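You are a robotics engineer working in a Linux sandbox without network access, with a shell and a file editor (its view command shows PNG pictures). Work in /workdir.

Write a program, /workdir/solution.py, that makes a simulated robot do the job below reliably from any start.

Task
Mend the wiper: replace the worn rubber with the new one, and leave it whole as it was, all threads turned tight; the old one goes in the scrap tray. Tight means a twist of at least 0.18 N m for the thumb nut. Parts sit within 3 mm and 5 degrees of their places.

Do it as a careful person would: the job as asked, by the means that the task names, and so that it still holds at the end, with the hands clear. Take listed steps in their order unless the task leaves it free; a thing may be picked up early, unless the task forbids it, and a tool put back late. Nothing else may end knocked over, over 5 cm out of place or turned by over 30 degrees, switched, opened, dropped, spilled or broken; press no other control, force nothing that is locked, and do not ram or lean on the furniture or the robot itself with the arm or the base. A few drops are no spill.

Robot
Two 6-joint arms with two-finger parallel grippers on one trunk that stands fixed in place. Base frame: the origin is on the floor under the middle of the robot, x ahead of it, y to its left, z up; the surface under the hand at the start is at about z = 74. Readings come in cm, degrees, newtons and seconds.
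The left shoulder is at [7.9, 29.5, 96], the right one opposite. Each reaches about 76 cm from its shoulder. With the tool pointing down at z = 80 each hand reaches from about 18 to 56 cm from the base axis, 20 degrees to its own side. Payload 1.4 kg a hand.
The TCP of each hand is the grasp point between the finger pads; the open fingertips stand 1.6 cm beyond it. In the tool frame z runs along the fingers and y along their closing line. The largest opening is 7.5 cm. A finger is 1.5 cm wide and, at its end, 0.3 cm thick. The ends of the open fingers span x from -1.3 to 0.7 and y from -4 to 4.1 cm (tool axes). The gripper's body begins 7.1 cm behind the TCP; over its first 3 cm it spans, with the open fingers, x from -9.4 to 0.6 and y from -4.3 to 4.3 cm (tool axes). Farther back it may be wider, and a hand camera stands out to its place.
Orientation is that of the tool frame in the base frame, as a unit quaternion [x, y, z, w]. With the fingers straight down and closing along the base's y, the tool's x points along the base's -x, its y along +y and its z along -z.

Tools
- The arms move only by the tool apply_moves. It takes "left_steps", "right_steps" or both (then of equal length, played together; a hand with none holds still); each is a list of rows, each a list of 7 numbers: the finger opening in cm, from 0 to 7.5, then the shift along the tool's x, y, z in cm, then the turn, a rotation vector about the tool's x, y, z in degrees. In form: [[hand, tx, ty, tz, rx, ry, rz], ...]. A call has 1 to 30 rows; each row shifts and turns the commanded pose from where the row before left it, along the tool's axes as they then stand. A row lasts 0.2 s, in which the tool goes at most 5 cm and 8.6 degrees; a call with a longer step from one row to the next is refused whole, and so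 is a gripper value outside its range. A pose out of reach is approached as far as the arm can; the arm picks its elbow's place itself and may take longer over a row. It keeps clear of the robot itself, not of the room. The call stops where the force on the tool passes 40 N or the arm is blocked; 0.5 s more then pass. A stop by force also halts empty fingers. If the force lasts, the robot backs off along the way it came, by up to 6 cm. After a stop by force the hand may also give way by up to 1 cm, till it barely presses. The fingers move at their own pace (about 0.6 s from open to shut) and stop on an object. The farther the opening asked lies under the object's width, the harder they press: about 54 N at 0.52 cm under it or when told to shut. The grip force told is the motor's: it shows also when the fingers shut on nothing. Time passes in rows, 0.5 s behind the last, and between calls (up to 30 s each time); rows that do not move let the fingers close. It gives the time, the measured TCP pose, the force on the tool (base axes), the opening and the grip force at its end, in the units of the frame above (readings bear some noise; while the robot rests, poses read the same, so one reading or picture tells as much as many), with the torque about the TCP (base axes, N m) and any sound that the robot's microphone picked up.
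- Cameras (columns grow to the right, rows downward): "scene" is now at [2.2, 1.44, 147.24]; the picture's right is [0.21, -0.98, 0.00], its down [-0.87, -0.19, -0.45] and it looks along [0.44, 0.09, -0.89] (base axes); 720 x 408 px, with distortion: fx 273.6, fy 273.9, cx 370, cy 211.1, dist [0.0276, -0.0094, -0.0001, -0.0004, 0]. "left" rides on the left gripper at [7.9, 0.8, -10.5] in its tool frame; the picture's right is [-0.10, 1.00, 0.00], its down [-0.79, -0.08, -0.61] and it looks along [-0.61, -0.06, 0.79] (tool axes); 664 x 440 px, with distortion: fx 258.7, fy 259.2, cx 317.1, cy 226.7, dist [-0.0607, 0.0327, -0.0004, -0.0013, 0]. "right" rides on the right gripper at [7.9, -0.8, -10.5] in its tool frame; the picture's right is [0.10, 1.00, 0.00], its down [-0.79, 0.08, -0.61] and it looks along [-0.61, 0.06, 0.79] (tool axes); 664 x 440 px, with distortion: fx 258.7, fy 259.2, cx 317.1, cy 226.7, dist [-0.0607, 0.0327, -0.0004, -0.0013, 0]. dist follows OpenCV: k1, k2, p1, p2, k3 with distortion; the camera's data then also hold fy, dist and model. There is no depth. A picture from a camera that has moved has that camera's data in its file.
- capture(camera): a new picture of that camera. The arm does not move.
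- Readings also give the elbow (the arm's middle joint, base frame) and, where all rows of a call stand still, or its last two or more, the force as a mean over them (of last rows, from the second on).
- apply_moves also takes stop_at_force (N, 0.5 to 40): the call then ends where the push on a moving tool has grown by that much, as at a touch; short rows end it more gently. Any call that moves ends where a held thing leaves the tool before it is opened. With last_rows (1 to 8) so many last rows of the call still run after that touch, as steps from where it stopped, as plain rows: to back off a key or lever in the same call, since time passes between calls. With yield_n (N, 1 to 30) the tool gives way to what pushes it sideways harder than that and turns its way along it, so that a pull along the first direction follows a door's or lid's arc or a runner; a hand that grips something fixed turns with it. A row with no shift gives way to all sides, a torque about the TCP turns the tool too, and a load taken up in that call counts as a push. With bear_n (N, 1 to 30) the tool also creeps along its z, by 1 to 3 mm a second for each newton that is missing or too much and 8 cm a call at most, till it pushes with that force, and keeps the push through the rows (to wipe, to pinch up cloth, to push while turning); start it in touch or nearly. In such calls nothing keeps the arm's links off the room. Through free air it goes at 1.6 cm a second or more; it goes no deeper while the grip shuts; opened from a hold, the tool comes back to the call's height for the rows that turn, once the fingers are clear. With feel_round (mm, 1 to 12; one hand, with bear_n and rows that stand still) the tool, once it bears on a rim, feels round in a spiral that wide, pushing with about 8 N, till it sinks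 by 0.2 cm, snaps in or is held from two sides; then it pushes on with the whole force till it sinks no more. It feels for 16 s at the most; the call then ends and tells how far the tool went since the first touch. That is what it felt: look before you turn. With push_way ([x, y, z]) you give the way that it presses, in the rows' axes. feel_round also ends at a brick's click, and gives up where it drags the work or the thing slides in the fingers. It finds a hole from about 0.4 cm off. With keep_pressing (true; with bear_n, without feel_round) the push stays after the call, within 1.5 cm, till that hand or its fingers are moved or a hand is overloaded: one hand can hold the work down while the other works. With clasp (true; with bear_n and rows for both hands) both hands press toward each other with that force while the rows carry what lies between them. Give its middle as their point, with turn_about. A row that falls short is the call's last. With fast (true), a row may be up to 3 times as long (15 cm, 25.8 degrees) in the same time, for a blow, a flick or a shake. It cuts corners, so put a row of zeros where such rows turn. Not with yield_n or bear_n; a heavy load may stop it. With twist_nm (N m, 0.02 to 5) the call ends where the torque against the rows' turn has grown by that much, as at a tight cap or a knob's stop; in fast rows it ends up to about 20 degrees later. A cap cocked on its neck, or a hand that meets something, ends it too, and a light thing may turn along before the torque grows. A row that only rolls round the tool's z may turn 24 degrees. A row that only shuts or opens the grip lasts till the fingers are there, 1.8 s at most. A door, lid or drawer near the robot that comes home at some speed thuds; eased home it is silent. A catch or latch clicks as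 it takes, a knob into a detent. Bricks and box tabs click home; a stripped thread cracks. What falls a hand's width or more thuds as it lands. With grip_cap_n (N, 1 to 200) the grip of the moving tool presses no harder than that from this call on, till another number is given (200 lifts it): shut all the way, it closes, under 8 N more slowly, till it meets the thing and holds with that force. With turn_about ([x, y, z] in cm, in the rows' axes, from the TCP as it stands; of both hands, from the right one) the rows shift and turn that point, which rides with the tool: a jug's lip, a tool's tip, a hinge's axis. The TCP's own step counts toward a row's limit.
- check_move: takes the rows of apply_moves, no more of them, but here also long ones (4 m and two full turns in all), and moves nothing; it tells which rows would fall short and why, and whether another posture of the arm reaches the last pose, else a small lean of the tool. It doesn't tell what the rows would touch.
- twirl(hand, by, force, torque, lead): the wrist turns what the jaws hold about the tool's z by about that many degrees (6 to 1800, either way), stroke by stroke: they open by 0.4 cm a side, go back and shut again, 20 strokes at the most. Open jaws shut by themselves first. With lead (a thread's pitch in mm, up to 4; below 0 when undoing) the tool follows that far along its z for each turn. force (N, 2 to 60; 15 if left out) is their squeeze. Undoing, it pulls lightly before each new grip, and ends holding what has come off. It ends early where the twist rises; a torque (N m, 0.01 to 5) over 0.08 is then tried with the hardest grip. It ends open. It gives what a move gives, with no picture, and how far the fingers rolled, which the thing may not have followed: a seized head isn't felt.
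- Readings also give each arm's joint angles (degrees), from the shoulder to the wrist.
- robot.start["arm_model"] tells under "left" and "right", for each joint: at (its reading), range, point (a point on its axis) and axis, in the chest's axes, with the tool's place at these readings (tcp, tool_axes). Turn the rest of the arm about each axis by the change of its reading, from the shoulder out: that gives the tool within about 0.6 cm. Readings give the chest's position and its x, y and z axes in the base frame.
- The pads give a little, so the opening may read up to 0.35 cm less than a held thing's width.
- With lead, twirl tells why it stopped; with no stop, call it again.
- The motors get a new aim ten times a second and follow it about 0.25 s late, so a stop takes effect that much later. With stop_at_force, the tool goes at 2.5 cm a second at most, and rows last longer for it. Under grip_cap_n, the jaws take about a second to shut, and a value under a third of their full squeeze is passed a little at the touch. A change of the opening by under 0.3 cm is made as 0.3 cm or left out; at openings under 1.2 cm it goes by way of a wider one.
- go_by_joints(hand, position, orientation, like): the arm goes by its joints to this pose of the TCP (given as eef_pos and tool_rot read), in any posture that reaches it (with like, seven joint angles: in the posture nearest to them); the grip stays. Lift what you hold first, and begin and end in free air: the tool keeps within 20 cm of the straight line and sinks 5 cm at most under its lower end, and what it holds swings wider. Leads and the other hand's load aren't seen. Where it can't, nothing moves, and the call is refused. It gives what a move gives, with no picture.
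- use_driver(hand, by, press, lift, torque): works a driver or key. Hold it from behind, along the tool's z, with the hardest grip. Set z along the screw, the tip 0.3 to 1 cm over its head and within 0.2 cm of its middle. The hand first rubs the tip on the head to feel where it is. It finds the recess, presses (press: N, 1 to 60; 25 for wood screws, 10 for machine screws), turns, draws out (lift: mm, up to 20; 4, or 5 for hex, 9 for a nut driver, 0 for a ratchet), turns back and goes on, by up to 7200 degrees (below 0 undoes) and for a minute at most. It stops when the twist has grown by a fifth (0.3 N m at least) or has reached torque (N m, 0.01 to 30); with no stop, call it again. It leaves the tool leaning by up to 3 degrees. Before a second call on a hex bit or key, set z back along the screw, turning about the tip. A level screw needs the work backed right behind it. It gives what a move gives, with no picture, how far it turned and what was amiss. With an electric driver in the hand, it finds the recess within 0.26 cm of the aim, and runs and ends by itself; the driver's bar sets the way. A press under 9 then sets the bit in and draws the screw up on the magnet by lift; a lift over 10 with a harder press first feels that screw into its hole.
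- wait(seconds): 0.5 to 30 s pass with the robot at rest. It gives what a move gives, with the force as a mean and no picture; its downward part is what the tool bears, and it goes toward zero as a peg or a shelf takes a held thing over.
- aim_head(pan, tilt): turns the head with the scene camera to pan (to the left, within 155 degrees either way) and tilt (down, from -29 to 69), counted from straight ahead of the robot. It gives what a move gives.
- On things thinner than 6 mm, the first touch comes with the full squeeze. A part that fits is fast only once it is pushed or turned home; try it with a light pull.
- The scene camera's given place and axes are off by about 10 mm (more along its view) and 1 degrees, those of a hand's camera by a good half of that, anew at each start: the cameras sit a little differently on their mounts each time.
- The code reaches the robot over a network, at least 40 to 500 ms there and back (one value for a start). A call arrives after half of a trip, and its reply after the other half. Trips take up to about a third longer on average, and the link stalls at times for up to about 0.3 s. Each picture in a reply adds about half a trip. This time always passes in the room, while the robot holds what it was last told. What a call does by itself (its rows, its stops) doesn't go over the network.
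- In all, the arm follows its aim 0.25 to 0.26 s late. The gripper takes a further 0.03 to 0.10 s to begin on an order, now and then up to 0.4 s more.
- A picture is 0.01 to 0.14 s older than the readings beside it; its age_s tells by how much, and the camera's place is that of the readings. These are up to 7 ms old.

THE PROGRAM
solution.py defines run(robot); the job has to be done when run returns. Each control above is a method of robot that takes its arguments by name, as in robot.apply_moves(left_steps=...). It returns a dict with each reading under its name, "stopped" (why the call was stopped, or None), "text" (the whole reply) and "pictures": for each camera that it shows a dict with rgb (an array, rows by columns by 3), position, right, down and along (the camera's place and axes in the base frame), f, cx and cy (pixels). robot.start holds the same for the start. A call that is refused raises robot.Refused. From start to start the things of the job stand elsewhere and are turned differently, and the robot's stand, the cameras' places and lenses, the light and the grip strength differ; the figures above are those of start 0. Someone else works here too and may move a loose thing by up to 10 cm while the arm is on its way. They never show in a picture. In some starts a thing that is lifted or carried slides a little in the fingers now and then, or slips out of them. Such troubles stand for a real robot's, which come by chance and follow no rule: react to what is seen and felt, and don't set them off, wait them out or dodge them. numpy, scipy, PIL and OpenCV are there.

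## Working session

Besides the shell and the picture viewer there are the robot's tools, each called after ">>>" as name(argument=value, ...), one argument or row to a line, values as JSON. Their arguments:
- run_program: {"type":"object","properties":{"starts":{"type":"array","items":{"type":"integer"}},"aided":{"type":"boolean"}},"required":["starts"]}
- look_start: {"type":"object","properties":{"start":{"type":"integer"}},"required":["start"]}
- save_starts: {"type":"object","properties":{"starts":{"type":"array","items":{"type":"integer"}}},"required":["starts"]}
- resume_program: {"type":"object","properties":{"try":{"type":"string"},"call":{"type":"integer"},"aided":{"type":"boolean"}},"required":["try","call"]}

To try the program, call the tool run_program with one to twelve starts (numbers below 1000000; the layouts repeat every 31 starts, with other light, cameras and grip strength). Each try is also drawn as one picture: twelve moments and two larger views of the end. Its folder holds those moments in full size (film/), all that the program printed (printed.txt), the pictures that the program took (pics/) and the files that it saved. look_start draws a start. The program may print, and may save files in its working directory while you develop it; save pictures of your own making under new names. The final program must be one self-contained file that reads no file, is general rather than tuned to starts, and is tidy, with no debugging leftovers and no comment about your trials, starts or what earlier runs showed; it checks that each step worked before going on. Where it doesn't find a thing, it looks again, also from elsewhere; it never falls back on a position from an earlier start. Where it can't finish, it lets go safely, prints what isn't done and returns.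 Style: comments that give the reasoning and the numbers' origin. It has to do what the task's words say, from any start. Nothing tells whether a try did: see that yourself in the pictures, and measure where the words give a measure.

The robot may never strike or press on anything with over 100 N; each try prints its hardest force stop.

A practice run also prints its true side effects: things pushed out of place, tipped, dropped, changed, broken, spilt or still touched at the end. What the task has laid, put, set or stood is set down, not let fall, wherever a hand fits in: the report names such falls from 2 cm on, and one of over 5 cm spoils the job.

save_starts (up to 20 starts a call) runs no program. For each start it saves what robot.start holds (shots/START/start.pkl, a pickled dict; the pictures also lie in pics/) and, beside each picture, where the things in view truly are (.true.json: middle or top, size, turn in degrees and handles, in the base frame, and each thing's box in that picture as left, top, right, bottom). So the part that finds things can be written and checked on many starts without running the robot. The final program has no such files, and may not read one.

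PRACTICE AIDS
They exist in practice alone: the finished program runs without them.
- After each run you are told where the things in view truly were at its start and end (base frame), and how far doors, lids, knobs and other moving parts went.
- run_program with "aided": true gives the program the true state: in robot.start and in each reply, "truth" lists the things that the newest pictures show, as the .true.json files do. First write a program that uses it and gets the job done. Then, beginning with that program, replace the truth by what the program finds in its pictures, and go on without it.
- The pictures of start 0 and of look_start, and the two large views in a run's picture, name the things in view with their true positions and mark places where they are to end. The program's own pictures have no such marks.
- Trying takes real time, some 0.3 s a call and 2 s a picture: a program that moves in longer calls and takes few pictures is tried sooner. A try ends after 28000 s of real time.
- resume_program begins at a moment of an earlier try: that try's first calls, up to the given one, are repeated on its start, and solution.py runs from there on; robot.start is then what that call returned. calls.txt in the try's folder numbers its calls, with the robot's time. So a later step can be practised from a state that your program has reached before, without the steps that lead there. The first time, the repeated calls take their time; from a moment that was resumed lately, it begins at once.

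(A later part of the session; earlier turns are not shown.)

```bash
cd /workdir && cat src/p4_job.py
```

```text
# ---------------------------------------------------------------------------------------------
# Finding, taking and putting things
# ---------------------------------------------------------------------------------------------

CARRY = 4.7         # loads and fingertips travel this high: just over the nuts, the tallest things
ELBOWS = (48, 28)   # the least bend of the elbow: as wished, and if nothing else reaches
ROOM = 2.0          # the jaws open this much wider than what they are to take

# How far a thing may lie from its guessed pose (shift and turn): before the arm has learnt its
# offsets, after that, when it was seen from close by a moment ago, in the jaws, and after a fall.
LOOSE, FAIR, CLOSE = (2, 2, 1.5, 4, 4, 6), (1.5, 1.5, 0.5, 1, 1, 5), (1, 1, 0.1, 0.3, 0.3, 3)
IN_JAWS, FALLEN = (0.5, 0.2, 0.3, 2, 4, 2), (2, 2, 1.5, 12, 12, 8)
SEEN = 0.55         # share of a shape's edges that a true fit finds; false ones stay under 0.45

# Tolerances (shift and turn) of a grasp that has to be exact, and of one at the end of the reach.
EXACT, ROUGH = (0.15, 0.15, 0.1, 1.2, 1.2, 1.5), (0.4, 0.4, 0.3, 2.5, 2.5, 3)


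def grasps(box, low, most_lean=9, most_offset=8):
    """Ways to take a long box across its width, plainest first, as tool poses in its frame.

    The lowest point of the fingers comes to the height `low`. Pitch and an offset along the box
    gain reach at no risk; a lean twists the thing, so it comes last.
    """
    most_offset = min(most_offset, box[1, 0] // 2 * 2)
    ways = itertools.product(np.arange(-most_offset, most_offset + 1, 2), range(-30, 21, 10),
                             range(-most_lean, most_lean + 1, 3), (0, 180))
    for offset, pitch, lean, yaw in sorted(ways, key=lambda w: abs(w[0]) / 2 + abs(w[1]) / 10 + abs(w[2])):
        lift = np.abs(np.sin(np.radians([pitch, lean]))) @ [0.6, (np.ptp(box[:, 1]) + ROOM) / 2]
        yield down((offset, box.mean(0)[1], low + lift), yaw, pitch, lean) @ shift(z=-FINGERTIP)


class Bench:
    """The two arms and the things on the table."""

    def __init__(self, robot):
        self.robot = robot
        self.arms = self.left, self.right = Arm(robot, "left"), Arm(robot, "right")
        self.worn, self.new = Rubber("worn rubber", "orange", ORANGE), Rubber("new rubber", "green", GREEN)
        self.wiper, self.bar, self.tray = Wiper(self.worn), Bar(), Tray()
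        self.board = Thing("board", BOARD, "wood or green")
        self.nuts = {u: Nut() for u in STUDS}
        self.head_error, self.table_edge = np.zeros(3), None

    def others(self, thing):
        """The other things that lie on the table by themselves."""
        things = [self.wiper, self.tray, self.board, self.new, self.worn, self.bar, *self.nuts.values()]
        return [other for other in things if other is not thing and other.pose is not None]

    def twins(self, thing):
        """Places of things that look the same as this one."""
        if not isinstance(thing, Nut):
            return []
        return [other.middle for other in self.others(thing) if isinstance(other, Nut)] + \
            [apply(self.wiper.pose, (u, 0, 0)) for u in self.wiper.nuts]

    # --- getting about ---

    def travel(self, arm, goal, low=None):
        """Up until everything is cleared, over, and down; a load hangs `low` under the TCP."""
        if not arm.anchored:
            arm.anchor()
        # Friction lets a plain move sag by a centimetre. A load goes low instead, and exactly.
        height = TABLE + CARRY + (FINGERTIP + 1.5 if low is None else low)
        over = [raised(T, max(0, height - T[2, 3])) for T in (arm.pose, goal)]
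        if low is None and np.abs(gap(arm.pose, goal)[[0, 1, 5]] / [2, 2, 15]).max() < 1 and \
                goal[2, 3] < arm.pose[2, 3] - 1:
            arrived = arm.glide(goal, 0.8)      # nearly straight down
        elif low is None:
            arrived = arm.move(*over, goal)
        else:
            arrived = (arm.glide(over[0], 0.8, rest=False)
                       and arm.follow(arm.way(arm.q, over[1], 2.0, 10), rest=False)
                       and arm.glide(goal, 0.8))
        if not arrived:
            raise Stuck(f"the {arm.name} arm is stopped on its way")

    def park(self, arm):
        """Out to its own side, clear of the other arm and of the head's view."""
        if not arm.parked:
            self.travel(arm, down((26, 34 * arm.side, 93), 15 * arm.side))
            arm.parked = True

    def use(self, arm):
        self.park(self.right if arm is self.left else self.left)
        arm.parked = False
        return arm

    def nearest_arms(self, p):
        return sorted(self.arms, key=lambda arm: np.linalg.norm(p[:2] - arm.base))

    def viewpoint(self, arm, target, height, swing=0):
        """A tool pose with the camera this high over the target, which shows ahead of the fingers."""
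        yaw = arm.bearing(target) + swing
        for pitch in range(0, -50, -10):
            back = height * np.tan(np.radians(20 - pitch))
            T = down(apply(lying(target, yaw), (-back, 0, height)), yaw, pitch) @ shift(*-arm.mount[:3, 3])
            if arm.reaches(T):
                return T
        return None

    # --- finding ---

    def survey(self, *things):
        """Find the things with the head's camera, to within 2 or 3 cm."""
        for arm in self.arms:
            self.park(arm)
        missing = [thing for thing in things if thing.patches]
        for pan in (0, 25, -25):
            if not missing:
                return
            self.robot.aim_head(pan=pan, tilt=62)
            view = View(self.robot.capture(camera="scene")["pictures"]["scene"])
            view.camera = shift(*self.head_error) @ view.camera
            if self.table_edge is None:
                self.table_edge = Plan(view, 0).near_edge()
            for thing in list(missing):
                score, place, yaw = Plan(view, thing.face).search(
                    thing.patches, thing.yaws(0, 180, 6), avoid=self.twins(thing))
                note('survey', thing.name, '%.2f' % score, np.array(place), yaw)
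                if score > 0.3:
                    thing.pose = thing.on_table(place, yaw)
                    missing.remove(thing)
        if missing:
            raise Stuck(f"the {missing[0].name} is nowhere to be seen")

    def guesses(self, view, thing):
        """Lists of poses that the thing may have: where it was, then farther and farther off."""
        last = levelled(thing.pose)
        if not thing.patches:
            yield [last, scan(view, thing.shape, last, 2, 4)]
            yield [scan(view, thing.shape, last, 12, 30)]
            return
        table = thing.laid(last)[2, 3]
        for span, step in ((9, 3), (180, 6)):
            poses = [thing.pose if thing.fallen else last]
            for z in table + np.array([0, 1.5, 3]) if thing.fallen else [last[2, 3]]:
                _, place, yaw = Plan(view, thing.face + z - table).search(
                    thing.patches, thing.yaws(yaw_of(last), span, step), last[:2, 3], self.twins(thing))
                pose = lying((*place, z), yaw)
                poses += [pose] + [thing.reversed(pose)] * thing.lopsided
            yield poses

    def sight(self, arm, thing, spread=FAIR, view=None):
        """Look from where the hand is and update the thing's pose. Returns the fit, or None."""
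        view, fits = view or arm.look(), []
        for guesses in self.guesses(view, thing):
            fits += [Fit(view, thing.shape, guess, FALLEN if thing.fallen else spread) for guess in guesses]
            fit = max(fits, key=lambda fit: fit.merit)
            if fit.share > 0.75:
                break
        note('sight', thing.name, gap(thing.pose, fit.pose), '%.2f %d' % (fit.share, fit.count))
        if fit.share < SEEN:
            return None
        thing.pose = fit.pose
        if thing.fallen and np.abs(gap(fit.pose, thing.laid(fit.pose)) / [1, 1, 0.45, 5, 5, 1]).max() < 1:
            thing.fallen, thing.pose = False, thing.laid(fit.pose)
        return fit

    def find(self, arm, thing, spread=FAIR):
        """Go and look at a thing: where it was, then from other sides, then with the head."""
        for again in (False, True):
            if again:
                self.survey(thing)
            for height, swing in ((21, 0), (28, 40), (28, -40)):
                T = self.viewpoint(arm, thing.middle, height, swing)
                if T is not None:
                    self.travel(self.use(arm), T)
                    if self.sight(arm, thing, spread):
                        return
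        raise Stuck(f"the {arm.name} hand cannot find the {thing.name}")

    def calibrate(self, arm, poses):
        """Learn the arm's joint offsets: seen from any pose, the wiper has to lie at one place,
        flat on the table."""
        sightings, start = [], self.wiper.laid(self.wiper.pose)
        x = np.r_[arm.offsets, arm.rise, np.zeros(3)]

        def wiper(x):
            return moved(start, np.r_[x[7:9], 0, 0, 0, x[9]])

        def misfit(x):
            # The wrist's readings are the least sure; the table's height is good to a few mm.
            errors = [weight @ to_vector(inverse(raised(arm.chain(q + x[:6])[0], x[6]) @ seen) @ wiper(x))
                      for q, seen, weight in sightings]
            return np.concatenate(errors + [x[:7] / [1, 1.5, 2, 3, 3, 3, 0.3]])

        for T in poses:
            self.travel(arm, T)
            arm.relax()
            fit = self.sight(arm, self.wiper, LOOSE)
            if fit:
                # Besides the fit's own error, the links bend by some tenths of a mm and a degree.
                spread = fit.covariance + np.diag([0.04, 0.04, 0.04, 0.3, 0.3, 0.15]) ** 2
                sightings.append((arm.q, inverse(arm.pose) @ fit.pose,
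                                  np.linalg.cholesky(np.linalg.inv(spread)).T))
                x = least_squares(misfit, x, loss="soft_l1").x
                arm.offsets, arm.rise, self.wiper.pose = x[:6], x[6], wiper(x)
        note('cal', x, np.std([gap(wiper(x), arm.fk(q) @ seen) for q, seen, _ in sightings], 0))
        if len(sightings) < len(poses) / 2:
            raise Stuck(f"the {arm.name} hand's camera does not make out the wiper")

    def free_place(self, thing, wish, yaw, room, suits=lambda pose: True):
        """The pose nearest to the wish with this much room round it, of those that suit."""
        places = list(itertools.product(np.arange(22, 43), wish[1] + np.arange(-14, 15)))
        poses = [thing.on_table(p, yaw) for p in places]
        free = np.minimum(clearance(thing.box, poses, self.others(thing)),
                          [apply(pose, thing.corners)[:, 0].min() - self.table_edge for pose in poses])
        cost = np.linalg.norm(np.array(places) - wish, axis=1) + 10 * np.maximum(0, room - free)
        for k in np.argsort(cost):
            if free[k] > 0.5 and suits(poses[k]):
                return poses[k]
        raise Stuck(f"there is no room for the {thing.name}")

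    # --- taking and putting ---

    def take(self, arm, thing, grasp, box, within, force=FULL_GRIP, touch=False):
        """Close the jaws on this box of a thing, with two looks at it on the way down."""
        width = np.ptp(box[:, 1])
        arm.opening = width + ROOM
        self.travel(self.use(arm), raised(thing.pose @ grasp, 6))
        seen = self.sight(arm, thing)
        if seen:
            self.travel(arm, raised(thing.pose @ grasp, 2))
            before, seen = thing.middle, self.sight(arm, thing)
        if not seen or np.linalg.norm(thing.middle - before) > 1.5:
            raise Stuck(f"the {thing.name} is no longer where it was")
        arm.glide(raised(thing.pose @ grasp, HOVER * touch))
        if touch:
            self.touch_down(arm, thing, grasp, within)
        else:
            arm.settle(thing.pose @ grasp, within)
        arm.grip(force)
        note('took', thing.name, arm.width, gap(thing.pose @ grasp, arm.pose))
        if abs(arm.width - width) > 0.45:
            raise Stuck(f"the {arm.name} hand has missed the {thing.name}")
        arm.held = inverse(arm.pose) @ thing.pose

    def touch_down(self, arm, thing, grasp, within):
        """Land the open fingertips beside the thing. That tells its height, and with the height
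        known one picture tells its place; if that is off, land anew."""
        for again in range(3):
            if again:
                arm.nod(HOVER)
            thing.pose = raised(thing.pose, arm.land(np.eye(4), thing.pose @ grasp, within))
            if not self.sight(arm, thing, CLOSE):
                thing.fallen = True
                raise Stuck(f"the fingers have not come down beside the {thing.name}")
            note('touch', gap(arm.pose, thing.pose @ grasp))
            if (np.abs(gap(arm.pose, thing.pose @ grasp)[:2]) < 0.1 + np.array(within[:2])).all():
                return

    def let_go(self, arm):
        arm.load = arm.held = None
        arm.relax()
        if not arm.opening:
            arm.open(min(arm.width + 1.4, WIDE_OPEN))
        if arm.pose[2, 3] < TABLE + 8:
            arm.glide(raised(arm.pose, 3.0), 0.8)

    def check_load(self, arm):
        """See how the load sits in the fingers now, for it may have slid. Returns the view."""
        view, shape = arm.look(), arm.load.gripped(arm.width)
        if arm.width < arm.load.width - 0.9:
            raise Stuck(f"the {arm.load.name} has slipped out")
        fits = [Fit(view, shape, arm.pose @ arm.held, IN_JAWS)]
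        if fits[0].share < 0.75:
            fits += [Fit(view, shape, arm.pose @ shift(x, 0, z) @ turn(y=pitch) @ arm.held, IN_JAWS)
                     for x, z, pitch in itertools.product((-0.8, 0, 0.8), (0, 0.5), (-10, 0, 10))]
        fit = max(fits, key=lambda fit: fit.merit * (1.2 if fit is fits[0] else 1))
        note('load', arm.load.name, to_vector(inverse(arm.pose @ arm.held) @ fit.pose), '%.2f %d' % (fit.share, fit.count))
        if fit.share > SEEN:
            arm.held = inverse(arm.pose) @ fit.pose
        view.hide(arm.pose @ arm.held, arm.load.box)
        return view

    def lift(self, arm, thing, height):
        """Lift what the jaws have closed on, which now is the arm's load."""
        arm.load, thing.pose, thing.fallen = thing, None, False
        arm.glide(raised(arm.pose, height))
        return self.check_load(arm)

    def carry(self, arm, pose):
        low = arm.pose[2, 3] - apply(arm.pose @ arm.held, arm.load.corners)[:, 2].min()
        self.travel(arm, pose @ inverse(arm.held), low)

    def holds_well(self, arm, pose, grasp, elbow=ELBOWS[0]):
        return arm.reaches(pose @ grasp, elbow) and arm.reaches(raised(pose @ grasp, 6), elbow)

    def reachable(self, arm, places):
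        """The first of the places that the arm can bring its load to."""
        for elbow, place in itertools.product((*ELBOWS, ELBOWS[1] - 8), places):
            if self.holds_well(arm, place, inverse(arm.held), elbow):
                return place
        raise Stuck(f"there is no place within reach for the {arm.load.name}")

    def put(self, arm, places):
        """Set the load down at one of the places. Aiming 4 mm too deep presses with about 3 N."""
        thing, place = arm.load, self.reachable(arm, places)
        self.carry(arm, raised(place, 1.0))
        self.check_load(arm)
        arm.glide(raised(place @ inverse(arm.held), -0.4), rest=False)
        pose = arm.pose @ arm.held
        note('put', thing.name, gap(place, pose))
        thing.pose = lying((*pose[:2, 3], place[2, 3]), yaw_of(pose))
        self.let_go(arm)

    def resting_places(self, arm, thing):
        """Free places on the arm's own side from which it can take the thing as it is to be fitted."""
        if isinstance(thing, Nut):
            place = self.free_place(thing, (28, 17 * arm.side), 0, 3.5)[:3, 3]
            return [lying(place, arm.bearing(place) - (yaw_of(arm.held) if arm.load else 0))]
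        return [self.free_place(thing, (32, 27 * arm.side), -90 + turned, 2.5,
                                lambda pose: self.holds_well(arm, pose, thing.fitting_grasp(arm)))
                for turned in (0, 30 * arm.side, -30 * arm.side)]

    def lay_aside(self, arm):
        self.put(arm, self.resting_places(arm, arm.load))

    def choose_grasp(self, arm, pose, choices, places):
        """The first grasp with which the arm reaches a thing at this pose and at one of the places."""
        choices = list(choices)
        for here, there in itertools.product(ELBOWS, ELBOWS):
            for grasp in choices:
                if self.holds_well(arm, pose, grasp, here) and \
                        any(self.holds_well(arm, place, grasp, there) for place in places):
                    return grasp
        raise Stuck(f"the {arm.name} arm does not reach far enough")

    def pick_up_for(self, arm, thing, places):
        """Take a loose thing in whichever way lets the arm bring it to one of the places."""
        grasp = self.choose_grasp(arm, thing.pose, grasps(thing.box, thing.box[0, 2] + 0.2 * thing.fallen), places)
        note('stage', to_vector(grasp))
        self.take(arm, thing, grasp, thing.box, ROUGH, touch=not thing.fallen)
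        self.lift(arm, thing, 1.5)

    def pick_up(self, arm, thing):
        """Take a loose thing as it is to be fitted. If it lies too far off or askew for that,
        first lay it down near the hand."""
        fitting = thing.fitting_grasp(arm)
        for _ in range(3):
            self.find(arm, thing)
            if isinstance(thing, Nut):
                thing.pose = thing.pose @ turn(z=arm.bearing(thing.middle) - yaw_of(thing.pose))
            elif not thing.lopsided and not self.holds_well(arm, thing.pose, fitting):
                thing.pose = thing.reversed(thing.pose)
            if not thing.fallen and self.holds_well(arm, thing.pose, fitting):
                self.take(arm, thing, fitting, thing.box, EXACT, touch=True)
                self.lift(arm, thing, 1.5)
                return
            self.pick_up_for(arm, thing, self.resting_places(arm, thing))
            self.lay_aside(arm)
        raise Stuck(f"the {thing.name} does not come to lie within reach")

    def free_hands(self):
        """After a mishap: set down what is still held, and note where a lost thing has fallen."""
        for arm in self.arms:
            if arm.load and arm.width > arm.load.width - 0.9:
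                try:
                    self.lay_aside(arm)
                except (Stuck, self.robot.Refused):
                    pass
            if arm.load:
                note('DROPPED', arm.load.name, arm.width, (arm.pose @ arm.held)[:3, 3])
                arm.load.pose, arm.load.fallen = arm.load.laid(arm.pose @ arm.held), True
            if not arm.parked:
                self.let_go(arm)
```

```bash
cd /workdir && cat src/p5_job.py; cat dev/harness.py dev/build.py
```

```text
# ---------------------------------------------------------------------------------------------
# The job
# ---------------------------------------------------------------------------------------------

STROKE = 105        # a stroke rolls from -105 to 105; the last joint ends at 118
PITCH = 0.1         # of the studs' thread
THREAD = 6.3 * 360  # from a seated nut to a free one
NUT_GRIP = 2.1      # TCP over a nut's foot: the fingertips then stay 0.5 cm over the bar
NUT_OPEN = 4.4
TIGHT = 0.33        # the 0.18 N m asked for, and the 0.15 that friction adds to a reading at most
ATTEMPTS = 6        # at each step

# Tolerances of a landing on the studs. The holes find them from 1 mm off.
ON_STUDS, ON_STUD = (0.04, 0.04, 0.2, 1, 0.6, 0.25), (0.03, 0.03, 0.2, 1, 1, 8)


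class Job(Bench):
    def __init__(self, robot):
        super().__init__(robot)
        self.first_place = self.measurer = None

    def steps(self):
        def for_nuts(text, step):
            return [(text.format(self.arm_for(u).name), lambda u=u: step(u)) for u in STUDS[::-1]]

        return [("find the things", self.get_ready),
                ("look at the wiper", self.measure_wiper),
                ("bring the wiper near", self.bring_wiper),
                *for_nuts("take off the {} nut", self.take_off_nut),
                ("take off the clamp bar", self.take_off_bar),
                ("put the worn rubber in the scrap tray", self.scrap_worn_rubber),
                ("fit the new rubber", lambda: self.fit_strip(self.right, self.new)),
                ("fit the clamp bar", lambda: self.fit_strip(self.left, self.bar)),
                *for_nuts("screw on the {} nut", self.fit_nut),
                *for_nuts("make sure that the {} nut is tight", self.check_nut),
                ("put the wiper back in its place", self.return_wiper)]

    def arm_for(self, u):
        """At the work place the wiper's x points to the robot's right."""
        return self.left if u < 0 else self.right

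    # --- getting ready ---

    def get_ready(self):
        for arm in self.arms:
            self.park(arm)
            fits = [fit_mount(arm.picture(), arm.mount, arm.width)]
            for yaw in (60, -30):       # dark things behind the fingers hide their outline
                if fits[-1][1] < 0.88:
                    arm.move(down(arm.pose[:3, 3], yaw * arm.side))
                    arm.parked = False
                    fits.append(fit_mount(arm.picture(), arm.mount, arm.width))
            arm.mount = max(fits, key=lambda fit: fit[1])[0]
            note('mount', [round(f[1], 2) for f in fits])
        self.survey(self.wiper, self.tray, self.new, self.board)

    def plan_slide(self, goal):
        """An arm, a grasp on the grip and a way that slide the wiper to the goal past the others."""
        start = self.wiper.pose
        change, swing = goal[:3, 3] - start[:3, 3], wrap(yaw_of(goal) - yaw_of(start))
        ways = [[lying(start[:3, 3] + s * change + [0, bend * np.sin(np.pi * s), 0],
                       yaw_of(start) + s ** early * swing) for s in np.linspace(0, 1, 21)]
                for early, bend in itertools.product((1, 0.4, 2.5), (0, -4, 4))]
        way = min(ways, key=lambda w: np.maximum(0, 1.5 - clearance(WHOLE, w, self.others(self.wiper))).sum())
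        arms = self.nearest_arms(max(start[:3, 3], goal[:3, 3], key=lambda p: p[0]))
        for elbow, grasp, arm in itertools.product(ELBOWS, grasps(GRIP, 1.1, 12, 6), arms):
            poses = [raised(pose @ grasp, 6) for pose in way[:1]] + [pose @ grasp for pose in way[::4]]
            if all(arm.reaches(T, elbow) for T in poses + [raised(poses[-1], 6)]):
                if np.abs(np.diff([arm.posture(T)[ROLL] for T in poses])).max() < 90:
                    return arm, grasp, way
        raise Stuck("the wiper is out of reach")

    def slide_wiper(self, goal):
        """Slide it to a pose given as the arm that measured it first sees it."""
        for _ in range(4):
            self.find(self.measurer, self.wiper)
            error = gap(self.wiper.pose, goal)
            note('slid', error)
            truth('wiper h', 'scrap t', 'spare', 'new')
            if np.linalg.norm(error[:2]) < 2 and abs(error[5]) < 10:
                return
            arm, grasp, way = self.plan_slide(goal)
            note('slide', arm.name, to_vector(grasp))
            self.take(arm, self.wiper, grasp, GRIP, ROUGH, 30)
            # The two arms see it up to 4 cm apart; with more, it has been moved and needs a new way.
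            offset = gap(way[0], self.wiper.pose)[:3]
            if np.linalg.norm(offset) < 4.5:
                arm.follow([shift(*offset) @ pose @ inverse(arm.held) for pose in way[1:]])
                self.wiper.pose = levelled(arm.pose @ arm.held)
            self.let_go(arm)
        raise Stuck("the wiper does not slide to its place")

    def measure_wiper(self):
        """Learn where the wiper lies, and by that the errors of the nearer arm and of the head."""
        told = self.wiper.middle
        arm = self.measurer = self.nearest_arms(told)[0]
        self.find(arm, self.wiper, LOOSE)
        poses = [self.viewpoint(arm, self.wiper.middle, 19, swing) for swing in (-45, 45, 0)]
        self.calibrate(arm, [T for T in poses if T is not None])
        self.first_place = self.wiper.pose
        # The hand sees better than the head, unless the wiper has been moved since.
        error = (self.wiper.middle - told) * [1, 1, 0]
        note('head error', error)
        if np.linalg.norm(error) < 4:
            self.head_error = error
            self.table_edge += error[0]
            for thing in self.others(self.wiper):
                thing.pose = shift(*error) @ thing.pose

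    def bring_wiper(self):
        """Slide the wiper to where both hands can work on it with the fingers straight down."""
        self.slide_wiper(self.free_place(self.wiper, (31, 0), -90, 2.0))

    def learn_work_place(self, arm, u):
        """Calibrate the arm in the postures that it will work in."""
        self.find(arm, self.wiper, LOOSE)
        poses = []
        for x, z, roll, pitch in ((u, 12, 0, 10), (u, 7, -100, 0), (u, 7, -35, 0), (u, 7, 35, 0),
                                  (u, 7, 100, 0), (0, 8, 50, -12), (0, 8, -50, -12), (0, 7, -40, 0)):
            p = apply(levelled(self.wiper.pose), (x, 0, z))
            poses.append(down(p, arm.yaw_at_roll(p, roll, pitch), pitch))
        self.calibrate(arm, poses)

    def track_wiper(self, arm, view=None, top=0.0):
        """Follow the small shifts that the work gives the wiper, which lies `top` over the table."""
        self.wiper.pose = raised(self.wiper.laid(self.wiper.pose), top)
        if not self.sight(arm, self.wiper, CLOSE, view):
            raise Stuck(f"the {arm.name} hand has lost sight of the wiper")
        self.wiper.pose = levelled(self.wiper.pose)

    # --- turning nuts ---

    def stroke_ends(self, arm, u):
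        p = apply(self.wiper.pose, (u, 0, 5))
        return sorted(arm.yaw_at_roll(p, roll) for roll in (-STROKE, STROKE))

    def grip_nut(self, arm, u, end, force):
        """Take the nut on its stud, at the first (0) or second (1) end of a stroke.
        Returns the tool's pose as it ought to be."""
        def on_nut():
            height = BAR[1, 2] + self.wiper.nuts[u] + NUT_GRIP
            return down(apply(self.wiper.pose, (u, 0, height)), self.stroke_ends(arm, u)[end])

        arm.open(NUT_OPEN)
        if not arm.anchored or np.linalg.norm(gap(arm.pose, on_nut())[:3]) > 1:
            self.travel(self.use(arm), raised(on_nut(), 3))
            self.track_wiper(arm)
        arm.follow(arm.way(arm.q, on_nut(), 0.5, 15))
        self.track_wiper(arm)
        goal = on_nut()
        if np.linalg.norm(gap(arm.pose, goal)[:3]) > 1:
            raise Stuck("the wiper has shifted under the hand")
        arm.settle(goal, (0.12, 0.12, 0.15, 1.2, 1.2, 5))
        arm.grip(force)
        if abs(arm.width - 2.4) > 0.3:
            raise Stuck(f"the {arm.name} hand has missed its nut")
        return goal

    def turn_nut(self, arm, u, start, angle, press, rest=True):
        """From the tool's pose `start` turn the held nut (above 0 undoes), rising or sinking
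        with its thread. Returns the pose that the tool ought to have then."""
        axis, n = self.wiper.pose @ shift(u), int(np.ceil(abs(angle) / 11))
        poses = [axis @ turn(z=a) @ shift(z=PITCH * a / 360) @ inverse(axis) @ start
                 for a in angle * np.arange(1, n + 1) / n]
        arm.follow(poses, press, rest)
        self.wiper.nuts[u] = PITCH / 360 * np.clip(self.wiper.nuts[u] * 360 / PITCH + angle, 0, THREAD)
        return poses[-1]

    def remove_nut(self, arm, u):
        """Unscrew the nut, by a stroke more than its thread is long, and lift it off."""
        while True:
            # Breaking it loose takes a firm grip, and a push that holds the wiper on the table.
            lift = self.wiper.nuts[u]
            start = self.grip_nut(arm, u, 0, 25 if lift else FULL_GRIP)
            stroke = np.ptp(self.stroke_ends(arm, u))
            self.turn_nut(arm, u, start, stroke, 2 if lift else 12)
            if lift * 360 / PITCH + stroke > THREAD + 90:
                break
        before = self.wiper.pose
        arm.held = inverse(arm.pose) @ before @ shift(u, 0, BAR[1, 2] + self.wiper.nuts.pop(u))
        view = self.lift(arm, self.nuts[u], 1.6)
        came_along = self.sight(arm, self.wiper, LOOSE, view) and \
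            (self.wiper.pose - before)[2] @ [u, 0, 0, 1] > 0.8
        self.wiper.pose = before
        if came_along:
            arm.glide(raised(arm.pose, -1.6))
            self.wiper.nuts[u], arm.load = PITCH * (THREAD - 360) / 360, None
            raise Stuck(f"the {arm.name} nut is not yet free")

    def tighten(self, arm, u, most):
        """Turn the nut in steps, by `most` degrees at the most. Returns whether it got tight.

        Once it is seated its twist grows by 0.015 N m a degree. Sticking joints may fake one
        high reading, but not two running. Pressing with 12 N keeps the wiper from turning along.
        """
        while most > 0:
            pose, left = self.grip_nut(arm, u, 1, FULL_GRIP), np.ptp(self.stroke_ends(arm, u))
            twists = [TIGHT, 0]
            while left > 4 and min(twists[-2:]) < TIGHT:
                step = min(left, 4 if max(twists[-2:]) > TIGHT / 2 else 16)
                pose = self.turn_nut(arm, u, pose, -step, 12, rest=False)
                left, most = left - step, most - step
                twists.append(arm.twist)
            note('twists', np.array(twists[2:]), 'most %.0f w %.2f' % (most, arm.width))
            arm.relax()
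            if min(twists[-2:]) >= TIGHT:
                self.wiper.nuts[u] = 0.0
                self.let_go(arm)
                return True
        return False

    # --- taking it apart ---

    def keep_aside(self, arm, thing):
        """Lay the part down if it is held, and see to it that it lies flat and clear of the wiper."""
        for _ in range(3):
            if arm.load:
                self.lay_aside(arm)
            self.find(arm, thing)
            truth('wiper h', thing.name[:4])
            if not thing.fallen and clearance(thing.box, [thing.pose], [self.wiper])[0] > 1.5:
                return
            self.pick_up(arm, thing)
        raise Stuck(f"the {thing.name} does not stay where it is put")

    def take_off_nut(self, u):
        arm = self.arm_for(u)
        if u in self.wiper.nuts:
            self.learn_work_place(arm, u)
            self.remove_nut(arm, u)
        self.keep_aside(arm, self.nuts[u])

    def take_off_strip(self, arm, thing, grasp):
        self.take(arm, self.wiper, grasp, thing.box, EXACT)
        self.wiper.remove(thing)
        self.lift(arm, thing, STUD_TOP + 0.7 - thing.box[0, 2])

    def take_off_bar(self):
        arm = self.left
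        if self.wiper.bar:
            self.find(arm, self.wiper)
            self.take_off_strip(arm, self.bar, raised(self.bar.fitting_grasp(arm), 0.2))
        self.keep_aside(arm, self.bar)

    def tray_places(self):
        floor = self.tray.laid(self.tray.pose) @ shift(0, -RUBBER.mean(0)[1], TRAY_FLOOR - RUBBER[0, 2])
        return floor, self.worn.reversed(floor)

    def in_tray(self, arm):
        """Whether the worn rubber is seen to lie on the tray's floor, which ends 0.4 cm inside its rim."""
        self.find(arm, self.worn)
        if not self.sight(arm, self.tray):
            self.find(arm, self.tray)
        corners = apply(inverse(self.tray.pose) @ self.worn.pose, self.worn.corners)
        note('in tray', np.abs(corners).max(0))
        truth('wiper h', 'worn', 'scrap')
        return (np.abs(corners) < TRAY[1] + 0.2).all()

    def scrap_worn_rubber(self):
        arm = self.left
        if self.wiper.rubber is self.worn:
            self.find(arm, self.tray)
            self.find(arm, self.wiper)
            choices = grasps(RUBBER, RUBBER[0, 2] + 0.2, 0, 4)
            self.take_off_strip(arm, self.worn, self.choose_grasp(arm, self.wiper.pose, choices, self.tray_places()))
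        elif self.in_tray(arm):
            return
        else:
            self.pick_up_for(arm, self.worn, self.tray_places())
        self.carry(arm, raised(self.reachable(arm, self.tray_places()), CARRY - TRAY_FLOOR))
        if not self.sight(arm, self.tray, view=self.check_load(arm)):
            raise Stuck("the scrap tray is no longer where it was")
        self.put(arm, self.tray_places())
        if not self.in_tray(arm):
            self.worn.fallen = True
            raise Stuck("the worn rubber does not lie in the tray")

    # --- putting it together ---

    def look_past(self, arm, beside, top):
        """Hold the load at the pose `beside` in the wiper's frame, from where the camera sees
        both it and the studs. Errors of the arm and of the camera then cancel."""
        for _ in range(3):
            before = raised(self.wiper.laid(self.wiper.pose), top)
            self.carry(arm, before @ beside)
            arm.relax()
            self.track_wiper(arm, self.check_load(arm), top)
            if np.linalg.norm(gap(before, self.wiper.pose)[:2]) < 0.7:
                return
        raise Stuck("the wiper does not keep still")

    def seek_studs(self, arm, on_top, beside, within):
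        """Land the load on the studs' tips (the pose `on_top` in the wiper's frame) until it sinks.

        A first landing well off the holes feels how high the tips are. The others spiral out
        from the aim, a little over 1 mm apart. Returns the pose at which it sank.
        """
        def land(offset, top, within):
            goal = raised(self.wiper.laid(self.wiper.pose), top) @ shift(*offset) @ on_top
            if np.linalg.norm(gap(arm.pose @ arm.held, goal)[:2]) > 0.7:
                arm.glide(raised(goal, HOVER + 0.3) @ inverse(arm.held))
            n = SPY.n   #DEV
            rest = arm.land(arm.held, goal, within)
            note('peck', np.array(offset), '%.2f' % rest, SPY.n - n, to_vector(inverse(goal) @ arm.pose @ arm.held))
            return goal, rest

        self.look_past(arm, beside, 0.0)
        top = land((0.7, 0), 0.0, 2.5 * np.array(within))[1]
        for k in range(20):
            if k % 4 == 0:
                self.look_past(arm, beside, top)
            angle = np.radians(137.5 * k)
            goal, rest = land(0.065 * np.sqrt(k) * np.array([np.cos(angle), np.sin(angle)]), top, within)
            if rest < -0.3:
                return goal
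            arm.nod(HOVER - rest)
        raise Stuck(f"the {arm.load.name} does not go on the studs")

    def fit_strip(self, arm, thing):
        if thing.fallen:
            self.keep_aside(arm, thing)
        self.find(arm, self.wiper)
        self.pick_up(arm, thing)
        rise = STUD_TOP - thing.box[0, 2]
        beside = shift(-3 * arm.side, -thing.box[1, 1] - 3, rise + 1.1)
        seat = raised(self.seek_studs(arm, shift(z=rise), beside, ON_STUDS), -rise)
        arm.load = None         # the studs have it now
        self.wiper.add(thing)
        arm.glide(raised(seat, -0.3) @ inverse(arm.held), 0.25, rest=False)
        note('seated', gap(seat, arm.pose @ arm.held))
        self.let_go(arm)
        if not self.sight(arm, self.wiper) or abs(self.wiper.pose[2, 3] - TABLE) > 0.6:
            self.wiper.remove(thing)
            self.wiper.pose, thing.pose, thing.fallen = seat, seat, True
            raise Stuck(f"the {thing.name} has not gone down on the studs")
        truth('wiper h', thing.name[:4])

    def start_nut(self, arm, u):
        """Set the nut on its stud and give it the first stroke, which takes up the thread."""
        self.pick_up(arm, self.nuts[u])
        first, last = self.stroke_ends(arm, u)
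        on_top = shift(u, 0, STUD_TOP) @ turn(z=last - yaw_of(self.wiper.pose))
        goal = self.seek_studs(arm, on_top, on_top @ shift(1.5, 0, 1.1), ON_STUD)
        self.wiper.nuts[u] = PITCH * THREAD / 360
        start = raised(goal, BAR[1, 2] + self.wiper.nuts[u] - STUD_TOP) @ inverse(arm.held)
        arm.load = arm.held = None
        self.turn_nut(arm, u, start, first - last, 3)

    def fit_nut(self, u):
        arm = self.arm_for(u)
        if self.nuts[u].fallen:
            self.keep_aside(arm, self.nuts[u])
        self.find(arm, self.wiper)
        if u not in self.wiper.nuts:
            self.start_nut(arm, u)
        while self.wiper.nuts[u] > 1.3 * PITCH:       # whole strokes, up to the last turn
            self.turn_nut(arm, u, self.grip_nut(arm, u, 1, 25), -np.ptp(self.stroke_ends(arm, u)), 4)
        note('left %.0f' % (self.wiper.nuts[u] * 3600))
        if not self.tighten(arm, u, 3 * 360):
            self.remove_nut(arm, u)
            raise Stuck(f"the {arm.name} nut has not taken up the thread")
        truth('wiper h', 'thumb')

    def check_nut(self, u):
        """Tightening one nut may have eased the other."""
        arm = self.arm_for(u)
        self.find(arm, self.wiper)
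        if not self.tighten(arm, u, 360):
            raise Stuck(f"the {arm.name} nut does not get tight")

    def return_wiper(self):
        self.slide_wiper(self.first_place)

    def do(self, step):
        """Attempt a step till it works. Each step starts from what is known of the things, so a
        new attempt goes on where the last one broke off. Returns what went wrong, if it never did."""
        trouble = None
        for _ in range(ATTEMPTS):
            try:
                if trouble:
                    self.free_hands()
                step()
                return None
            except (Stuck, self.robot.Refused) as error:
                trouble = error
                note('TROUBLE', repr(error), where(error))
        return trouble

    def withdraw(self):
        self.free_hands()
        for arm in self.arms:
            self.park(arm)


def run(robot):
    job = Job(robot)
    steps = job.steps()
    for k, (text, step) in enumerate(steps):
        trouble = job.do(step)
        if trouble:
            print(f"Stopped, because {trouble}. Not done:", "; ".join(text for text, _ in steps[k:]))
            break
    else:
        print("The wiper is mended, and the worn rubber lies in the scrap tray.")
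    job.do(job.withdraw)
import pickle,copy,traceback,os
np.set_printoptions(suppress=True,precision=2,linewidth=200)
NOTES=open('notes.txt','w');NOTES.close()
def say(*a,**k):
    with open('notes.txt','a') as f: print(*a,**k,file=f)
class Spy:
    def __init__(s,r,n=0): s.r=r;s.start=r.start;s.n=n;s.Refused=r.Refused;s.last=r.start;s.truth=None;s.t=0
    def __getattr__(s,k):
        if k.startswith('__'): raise AttributeError(k)
        f=getattr(s.r,k)
        def g(**a):
            try: r=f(**a)
            except s.Refused as e: say('   > refused',k,str(e)[:200]);s.n+=0;raise
            s.n+=1;s.last=r;s.t=r.get('time_s',s.t)
            if r.get('truth'): s.truth=r['truth']['things'] if isinstance(r['truth'],dict) else r['truth']
            t=[l for l in r['text'].split('\n') if not l.startswith(('left_','right_','chest','head','time','left joints','right joints','stops so far'))]
            if k not in('capture','check_move') and any(t): say('   >',s.n,k,' / '.join(t)[:200])
            return r
        return g
SPY=None;LOG=[]
def note(*a): say('%d|%.0f'%(SPY.n,SPY.t),*a)
def where(e): return ' < '.join('%s:%d'%(f.name,f.lineno) for f in traceback.extract_tb(e.__traceback__)[:0:-1])
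def truth(*names):
    say('   T',*['%s %s y%.0f t%s'%(x['name'][:5],x['centre'],x['yaw'],x['tilt']) for x in SPY.truth or [] if x['name'].startswith(names) and 'centre' in x],sep='; ')
_look=Arm.look
def look(arm):
    v=_look(arm);LOG.append(dict(n=SPY.n,stage=SPY.stage,arm=arm.name,q=arm.q.copy(),offsets=arm.offsets.copy(),mount=arm.mount.copy(),width=arm.width,pic=SPY.last['pictures'][arm.name],camera=v.camera,truth=SPY.last.get('truth')));return v
Arm.look=look
class Pick(pickle.Pickler):
    def persistent_id(s,o):
        if isinstance(o,Spy): return 'spy'
        if isinstance(o,type) and o.__module__==Arm.__module__: return o.__name__
class Unpick(pickle.Unpickler):
    def persistent_load(s,i): return SPY if i=='spy' else globals()[i]
def devrun(robot,first=None,last=None,ckpt=None,after=None):
    global SPY
    SPY=Spy(robot);SPY.stage=''
    if ckpt: SPY.n,job=Unpick(open('/workdir/runs/%s/ck_%s.pkl'%(ckpt,first),'rb')).load()
    else: job=Job(SPY)
    for a in(job.left,job.right):
        if hasattr(a,'table'): a.rise=TABLE-a.table;del a.table
        a.hand_length=np.linalg.norm(a.home[:3,3]-a.points[3])
        if not hasattr(a,'load'): a.load=None
    job.arms=job.left,job.right
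    on=first is None
    try:
        for i,(text,f) in enumerate(job.steps()):
            on=on or i==first
            if not on: continue
            if last is not None and i>last: break
            SPY.stage=i;Pick(open('ck_%d.pkl'%i,'wb')).dump((SPY.n,job));note('==',i,text);t=job.do(f)
            if t: print('GAVE UP',i,t);note('GAVE UP');job.do(job.withdraw);break
        else: i+=1
        Pick(open('ck_%d.pkl'%i,'wb')).dump((SPY.n,job));note('== end',i);SPY.stage='x'
        if last is None: job.do(job.withdraw)
        if after: exec(open('/workdir/dev/'+after).read(),dict(globals(),job=job,robot=SPY))
    except Exception as e:
        print('FAILED',SPY.stage,repr(e));note('FAILED',repr(e),' < '.join('%s:%d'%(f.name,f.lineno) for f in traceback.extract_tb(e.__traceback__)[:0:-1]))
    pickle.dump(LOG,open('log.pkl','wb'))
import glob,sys
src=''.join(open(f).read() for f in sorted(glob.glob('/workdir/src/p*.py')))
open('/workdir/dev/sol.py','w').write(src)
if len(sys.argv)>1:
    if sys.argv[1]=='final': open('/workdir/solution.py','w').write(src)
    else: open('/workdir/solution.py','w').write(src+"\n\nimport sys; sys.path.insert(0,'/workdir/dev')\n"+open('/workdir/dev/harness.py').read()+"\n\ndef run(robot):\n    devrun(robot,"+sys.argv[1]+")\n")
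```

```bash
cd /workdir && ls runs | tail -8; grep -n -B6 -A2 "TROUBLE" runs/051_start12/notes.txt | cut -c1-200 | head -120
```

```text
047_start29
048_start29
049_start29
050_start29
051_start12
051_start18
051_start21
051_start3
15-19|25 == 2 bring the wiper near
16-21|26 sight wiper [ 0.01  0.08  0.03  0.05 -0.08  0.11] 0.86 187
17-21|26 slid [-15.89   4.63  -0.03  -0.04   0.09 -20.57]
18-   T; wiper [49.2, -4.1, 75.8] y-70 t0; new r [55.7, -26.3, 75.0] y-177 t0; spare [57.7, -26.7, 74.3] y-92 t0; scrap [56.2, 23.5, 75.1] y-115 t0
19-21|26 slide left [ -0.8    5.65   2.79   0.   150.     0.  ]
20-24|35 sight wiper [-0.27 -2.14 -0.45 -0.04 -1.33 -4.26] 0.53 86
21:24|35 TROUBLE Stuck('the wiper is no longer where it was') take:1174 < slide_wiper:1400 < bring_wiper:1428
22-28|45 sight wiper [-0.04 -0.07 -0.13 -0.06 -0.07  0.2 ] 0.88 190
23-28|45 slid [-15.85   4.7    0.09   0.03   0.15 -20.77]
--
228-670|1132 == 13 put the wiper back in its place
229-673|1138 sight wiper [ 1.16  0.49  0.05 -0.03 -0.34 -0.09] 0.90 160
230-673|1138 slid [15.18 -4.92 -0.04 -0.03  0.34 21.03]
231-   T; wiper [34.3, -0.2, 75.8] y-91 t0; new r [30.5, -0.1, 75.0] y-91 t0; scrap [56.2, 23.5, 75.1] y-115 t0; spare [57.7, -26.7, 74.3] y-92 t0
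232-673|1138 slide left [ -0.8    5.65   2.79   0.   150.     0.  ]
233-676|1146 sight wiper [-1.14  1.72 -0.11 -0.24 -0.07 -0.41] 0.49 75
234:676|1146 TROUBLE Stuck('the wiper is no longer where it was') take:1174 < slide_wiper:1400 < return_wiper:1688
235-680|1155 sight wiper [ 0.01 -0.01 -0.03 -0.13  0.2   0.04] 0.96 163
236-680|1155 slid [15.16 -4.91 -0.01  0.13  0.17 21.  ]
237-   T; wiper [34.3, -0.2, 75.8] y-91 t0; new r [30.5, -0.1, 75.0] y-91 t0; scrap [56.2, 23.5, 75.1] y-115 t0; spare [57.7, -26.7, 74.3] y-92 t0
238-680|1155 slide left [ -0.8    5.65   2.79   0.   150.     0.  ]
239-683|1162 sight wiper [-1.14  1.71 -0.04  0.14 -0.04 -0.66] 0.47 72
240:683|1162 TROUBLE Stuck('the wiper is no longer where it was') take:1174 < slide_wiper:1400 < return_wiper:1688
241-687|1172 sight wiper [-0.04 -0.01 -0.    0.01  0.01  0.04] 0.96 164
242-687|1172 slid [15.2  -4.9  -0.01  0.12  0.15 20.96]
243-   T; wiper [34.3, -0.2, 75.8] y-91 t0; new r [30.5, -0.1, 75.0] y-91 t0; scrap [56.2, 23.5, 75.1] y-115 t0; spare [57.7, -26.7, 74.3] y-92 t0
244-687|1172 slide left [ -0.8    5.65   2.79   0.   150.     0.  ]
245-690|1179 sight wiper [-1.1   1.77 -0.07  0.04 -0.2  -0.62] 0.48 73
246:690|1179 TROUBLE Stuck('the wiper is no longer where it was') take:1174 < slide_wiper:1400 < return_wiper:1688
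247-694|1188 sight wiper [ 0.04  0.02  0.02  0.02 -0.03  0.05] 0.98 168
248-694|1188 slid [15.17 -4.91 -0.02  0.1   0.18 20.91]
249-   T; wiper [34.3, -0.2, 75.8] y-91 t0; new r [30.5, -0.1, 75.0] y-91 t0; scrap [56.2, 23.5, 75.1] y-115 t0; spare [57.7, -26.7, 74.3] y-92 t0
250-694|1188 slide left [ -0.8    5.65   2.79   0.   150.     0.  ]
251-697|1195 sight wiper [-1.13  1.68 -0.05 -0.2  -0.23 -0.39] 0.44 66
252:697|1195 TROUBLE Stuck('the wiper is no longer where it was') take:1174 < slide_wiper:1400 < return_wiper:1688
253-701|1204 sight wiper [-0.03 -0.02 -0.02 -0.01 -0.03 -0.02] 0.99 170
254-701|1204 slid [15.19 -4.9  -0.    0.11  0.21 20.92]
255-   T; wiper [34.3, -0.2, 75.8] y-91 t0; new r [30.5, -0.1, 75.0] y-91 t0; scrap [56.2, 23.5, 75.1] y-115 t0; spare [57.7, -26.7, 74.3] y-92 t0
256-701|1204 slide left [ -0.8    5.65   2.79   0.   150.     0.  ]
257-704|1212 sight wiper [-1.12  1.89  0.01 -0.05 -0.49 -0.13] 0.43 60
258:704|1212 TROUBLE Stuck('the wiper is no longer where it was') take:1174 < slide_wiper:1400 < return_wiper:1688
259-708|1221 sight wiper [0.06 0.04 0.   0.07 0.   0.01] 0.99 171
260-708|1221 slid [15.13 -4.94 -0.    0.03  0.19 20.92]
261-   T; wiper [34.3, -0.2, 75.8] y-91 t0; new r [30.5, -0.1, 75.0] y-91 t0; scrap [56.2, 23.5, 75.1] y-115 t0; spare [57.7, -26.7, 74.3] y-92 t0
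262-708|1221 slide left [ -0.8    5.65   2.79   0.   150.     0.  ]
263-711|1228 sight wiper [-1.19  1.77 -0.07  0.07 -0.   -0.79] 0.52 78
264:711|1228 TROUBLE Stuck('the wiper is no longer where it was') take:1174 < slide_wiper:1400 < return_wiper:1688
265-711|1228 GAVE UP
266-713|1234 == end 13
```

```bash
cd /workdir && sed -n '/== 5/,$p' runs/051_start3/notes.txt | cut -c1-200 | head -70; cat dev/show2.py dev/off.py dev/draw.py dev/mont.py
```

```text
237|460 == 5 take off the clamp bar
239|462 sight wiper [-0.16 -0.23  0.06 -0.09 -0.11 -0.34] 0.85 138
241|464 sight wiper [ 0.11  0.89  1.    0.34 -0.62  0.42] 0.72 122
243|468 sight wiper [ 0.12  0.22 -0.05  0.25  0.06 -0.49] 0.63 102
249|478 took wiper 0.0 [-0.04 -0.01 -0.09  0.56  0.26 -0.09]
249|478 TROUBLE Stuck('the left hand has missed the wiper') take:1183 < take_off_strip:1550 < take_off_bar:1558
254|484 sight wiper [-0.05 -0.44 -0.15 -0.06  0.67 -0.39] 0.65 107
256|487 sight wiper [ 0.    0.11  0.3   0.6  -0.59  0.71] 0.67 119
258|491 sight wiper [-0.03  0.1  -0.24 -0.3  -0.08 -0.35] 0.65 103
261|498 took wiper 0.0 [ 0.08 -0.01  0.09 -0.18 -0.07  0.04]
261|498 TROUBLE Stuck('the left hand has missed the wiper') take:1183 < take_off_strip:1550 < take_off_bar:1558
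266|503 sight wiper [-0.01 -0.24 -0.1  -0.34  0.66 -0.54] 0.65 105
268|507 sight wiper [-0.01  0.43  0.45  0.02 -0.81  0.88] 0.70 122
270|510 sight wiper [ 0.03  0.09 -0.2   0.05  0.13 -0.34] 0.69 110
274|518 took wiper 0.0 [ 0.    0.07 -0.08  0.08  0.1   0.1 ]
274|518 TROUBLE Stuck('the left hand has missed the wiper') take:1183 < take_off_strip:1550 < take_off_bar:1558
279|523 sight wiper [-0.07 -0.43 -0.19 -0.12  0.59 -0.43] 0.67 108
281|527 sight wiper [ 0.04  2.85  0.64 -0.68 -0.51  0.89] 0.67 108
283|530 sight wiper [ 0.1  -3.17 -0.13  0.3   0.27  0.3 ] 0.75 119
283|530 TROUBLE Stuck('the wiper is no longer where it was') take:1174 < take_off_strip:1550 < take_off_bar:1558
287|535 sight wiper [ 0.01  0.14 -0.44  0.53  0.3  -1.09] 0.66 104
289|538 sight wiper [-0.14  3.24  0.54 -0.77 -0.49  0.9 ] 0.70 110
291|542 sight wiper [ 0.17 -3.42 -0.01  0.3   0.09 -0.16] 0.73 119
291|542 TROUBLE Stuck('the wiper is no longer where it was') take:1174 < take_off_strip:1550 < take_off_bar:1558
295|548 sight wiper [-0.07  0.2  -0.67 -0.08 -0.12 -0.65] 0.83 132
297|550 sight wiper [-0.09  2.67  0.53  0.02 -0.05  0.74] 0.68 108
299|553 sight wiper [ 0.08 -2.82 -0.05  0.08  0.18  0.12] 0.75 125
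299|553 TROUBLE Stuck('the wiper is no longer where it was') take:1174 < take_off_strip:1550 < take_off_bar:1558
299|553 GAVE UP
302|560 == end 5
# overlay using the state at failure (last checkpoint + edits): show2.py run ck n,.. "python setup" s crop
from off import *
from mont import mont
run,k,ns,setup=sys.argv[1:5];job=load(run,k);L=pickle.load(open('/workdir/runs/%s/log.pkl'%run,'rb'));fs=[]
job.arms=job.left,job.right
thing=job.wiper;exec(setup)
for n in map(int,ns.split(',')):
    l=[l for l in L if l['n']==n][0];v=view_of(l);arm=getattr(job,l['arm']);p=thing.pose
    f=job.sight(arm,thing,globals().get("SP",FAIR),v);print(n,f and (round(f.share,2),f.count,f.play),to_vector(thing.pose))
    fs.append(overlay(v,thing.pose,lambda e:with_play(thing.shape(e),f.play),'/tmp/o%d.png'%n,s=float(sys.argv[5]) if len(sys.argv)>5 else 2,crop=eval(sys.argv[6]) if len(sys.argv)>6 else None));thing.pose=p
mont(fs,cols=min(2,len(fs)))
from draw import *
import sol
class Unpick(pickle.Unpickler):
    def persistent_load(s,i): return None if i=='spy' else getattr(sol,i)
def load(run,k):
    n,job=Unpick(open('/workdir/runs/%s/ck_%s.pkl'%(run,k),'rb')).load()
    for a in(job.left,job.right):
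        if hasattr(a,'table'): a.rise=TABLE-a.table;del a.table
        a.hand_length=np.linalg.norm(a.home[:3,3]-a.points[3])
    return job
sol.note=lambda *a:None
sol.truth=lambda *a:None
import sys;sys.path.insert(0,'/workdir/dev')
from sol import *
import pickle
from PIL import Image
np.set_printoptions(suppress=True,precision=2,linewidth=200)
def view_of(l):
    v=View(l['pic'],l['camera']);v.usable&=~hand_outline(v,l['mount'],l['width']);return v
def overlay(view,pose,shape,f,s=2,crop=None,reach=2,more=()):
    im=cv2.resize(view.image.astype(np.uint8),None,fx=s,fy=s,interpolation=cv2.INTER_CUBIC)
    for pose,shape in [(pose,shape)]+list(more):
        e=shape((inverse(pose)@view.camera)[:3,3]);e=e[view.shows(view.pixels(pose,e[:,:3]))]
        if not len(e): continue
        uv,n=projected(view,pose,e);off,found=view.crossings(uv,n,reach,e[:,9:12])
        for p,o,fd in zip(uv,off,found):
            c=(0,255,0) if fd and abs(o)<.4 else (255,255,0) if fd and abs(o)<.8 else (255,0,0) if fd else (255,0,255)
            cv2.circle(im,tuple(np.round(((p+.5)*s-.5)*8).astype(int)),9,c,-1,cv2.LINE_AA,3)
    im=Image.fromarray(im)
    if crop: im=im.crop([int(c*s) for c in crop])
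    im.save(f);return f
def truth_pose(l,name='wiper handle'):
    t=l['truth'];t=t['things'] if isinstance(t,dict) else t
    return [x for x in t if x['name']==name]
import sys,glob
from PIL import Image,ImageDraw
def mont(fs,out='/tmp/m.png',cols=3,crop=None,scale=1):
    ims=[Image.open(f).convert('RGB') for f in fs]
    if crop: ims=[i.crop(crop) for i in ims]
    if scale!=1: ims=[i.resize((int(i.width*scale),int(i.height*scale)),Image.LANCZOS) for i in ims]
    w=max(i.width for i in ims);h=max(i.height for i in ims)
    M=Image.new('RGB',(w*cols,h*((len(ims)+cols-1)//cols)))
    for k,(i,f) in enumerate(zip(ims,fs)):
        ImageDraw.Draw(i).text((2,2),f.split('/')[-1],fill=(255,255,0))
        M.paste(i,((k%cols)*w,(k//cols)*h))
    M.save(out)
if __name__=='__main__':
    import argparse
    a=argparse.ArgumentParser();a.add_argument('f',nargs='+');a.add_argument('-c',type=int,default=3);a.add_argument('-s',type=float,default=1);a.add_argument('-r');a.add_argument('-o',default='/tmp/m.png')
    a=a.parse_args();mont(a.f,a.o,a.c,tuple(map(int,a.r.split(','))) if a.r else None,a.s)
```

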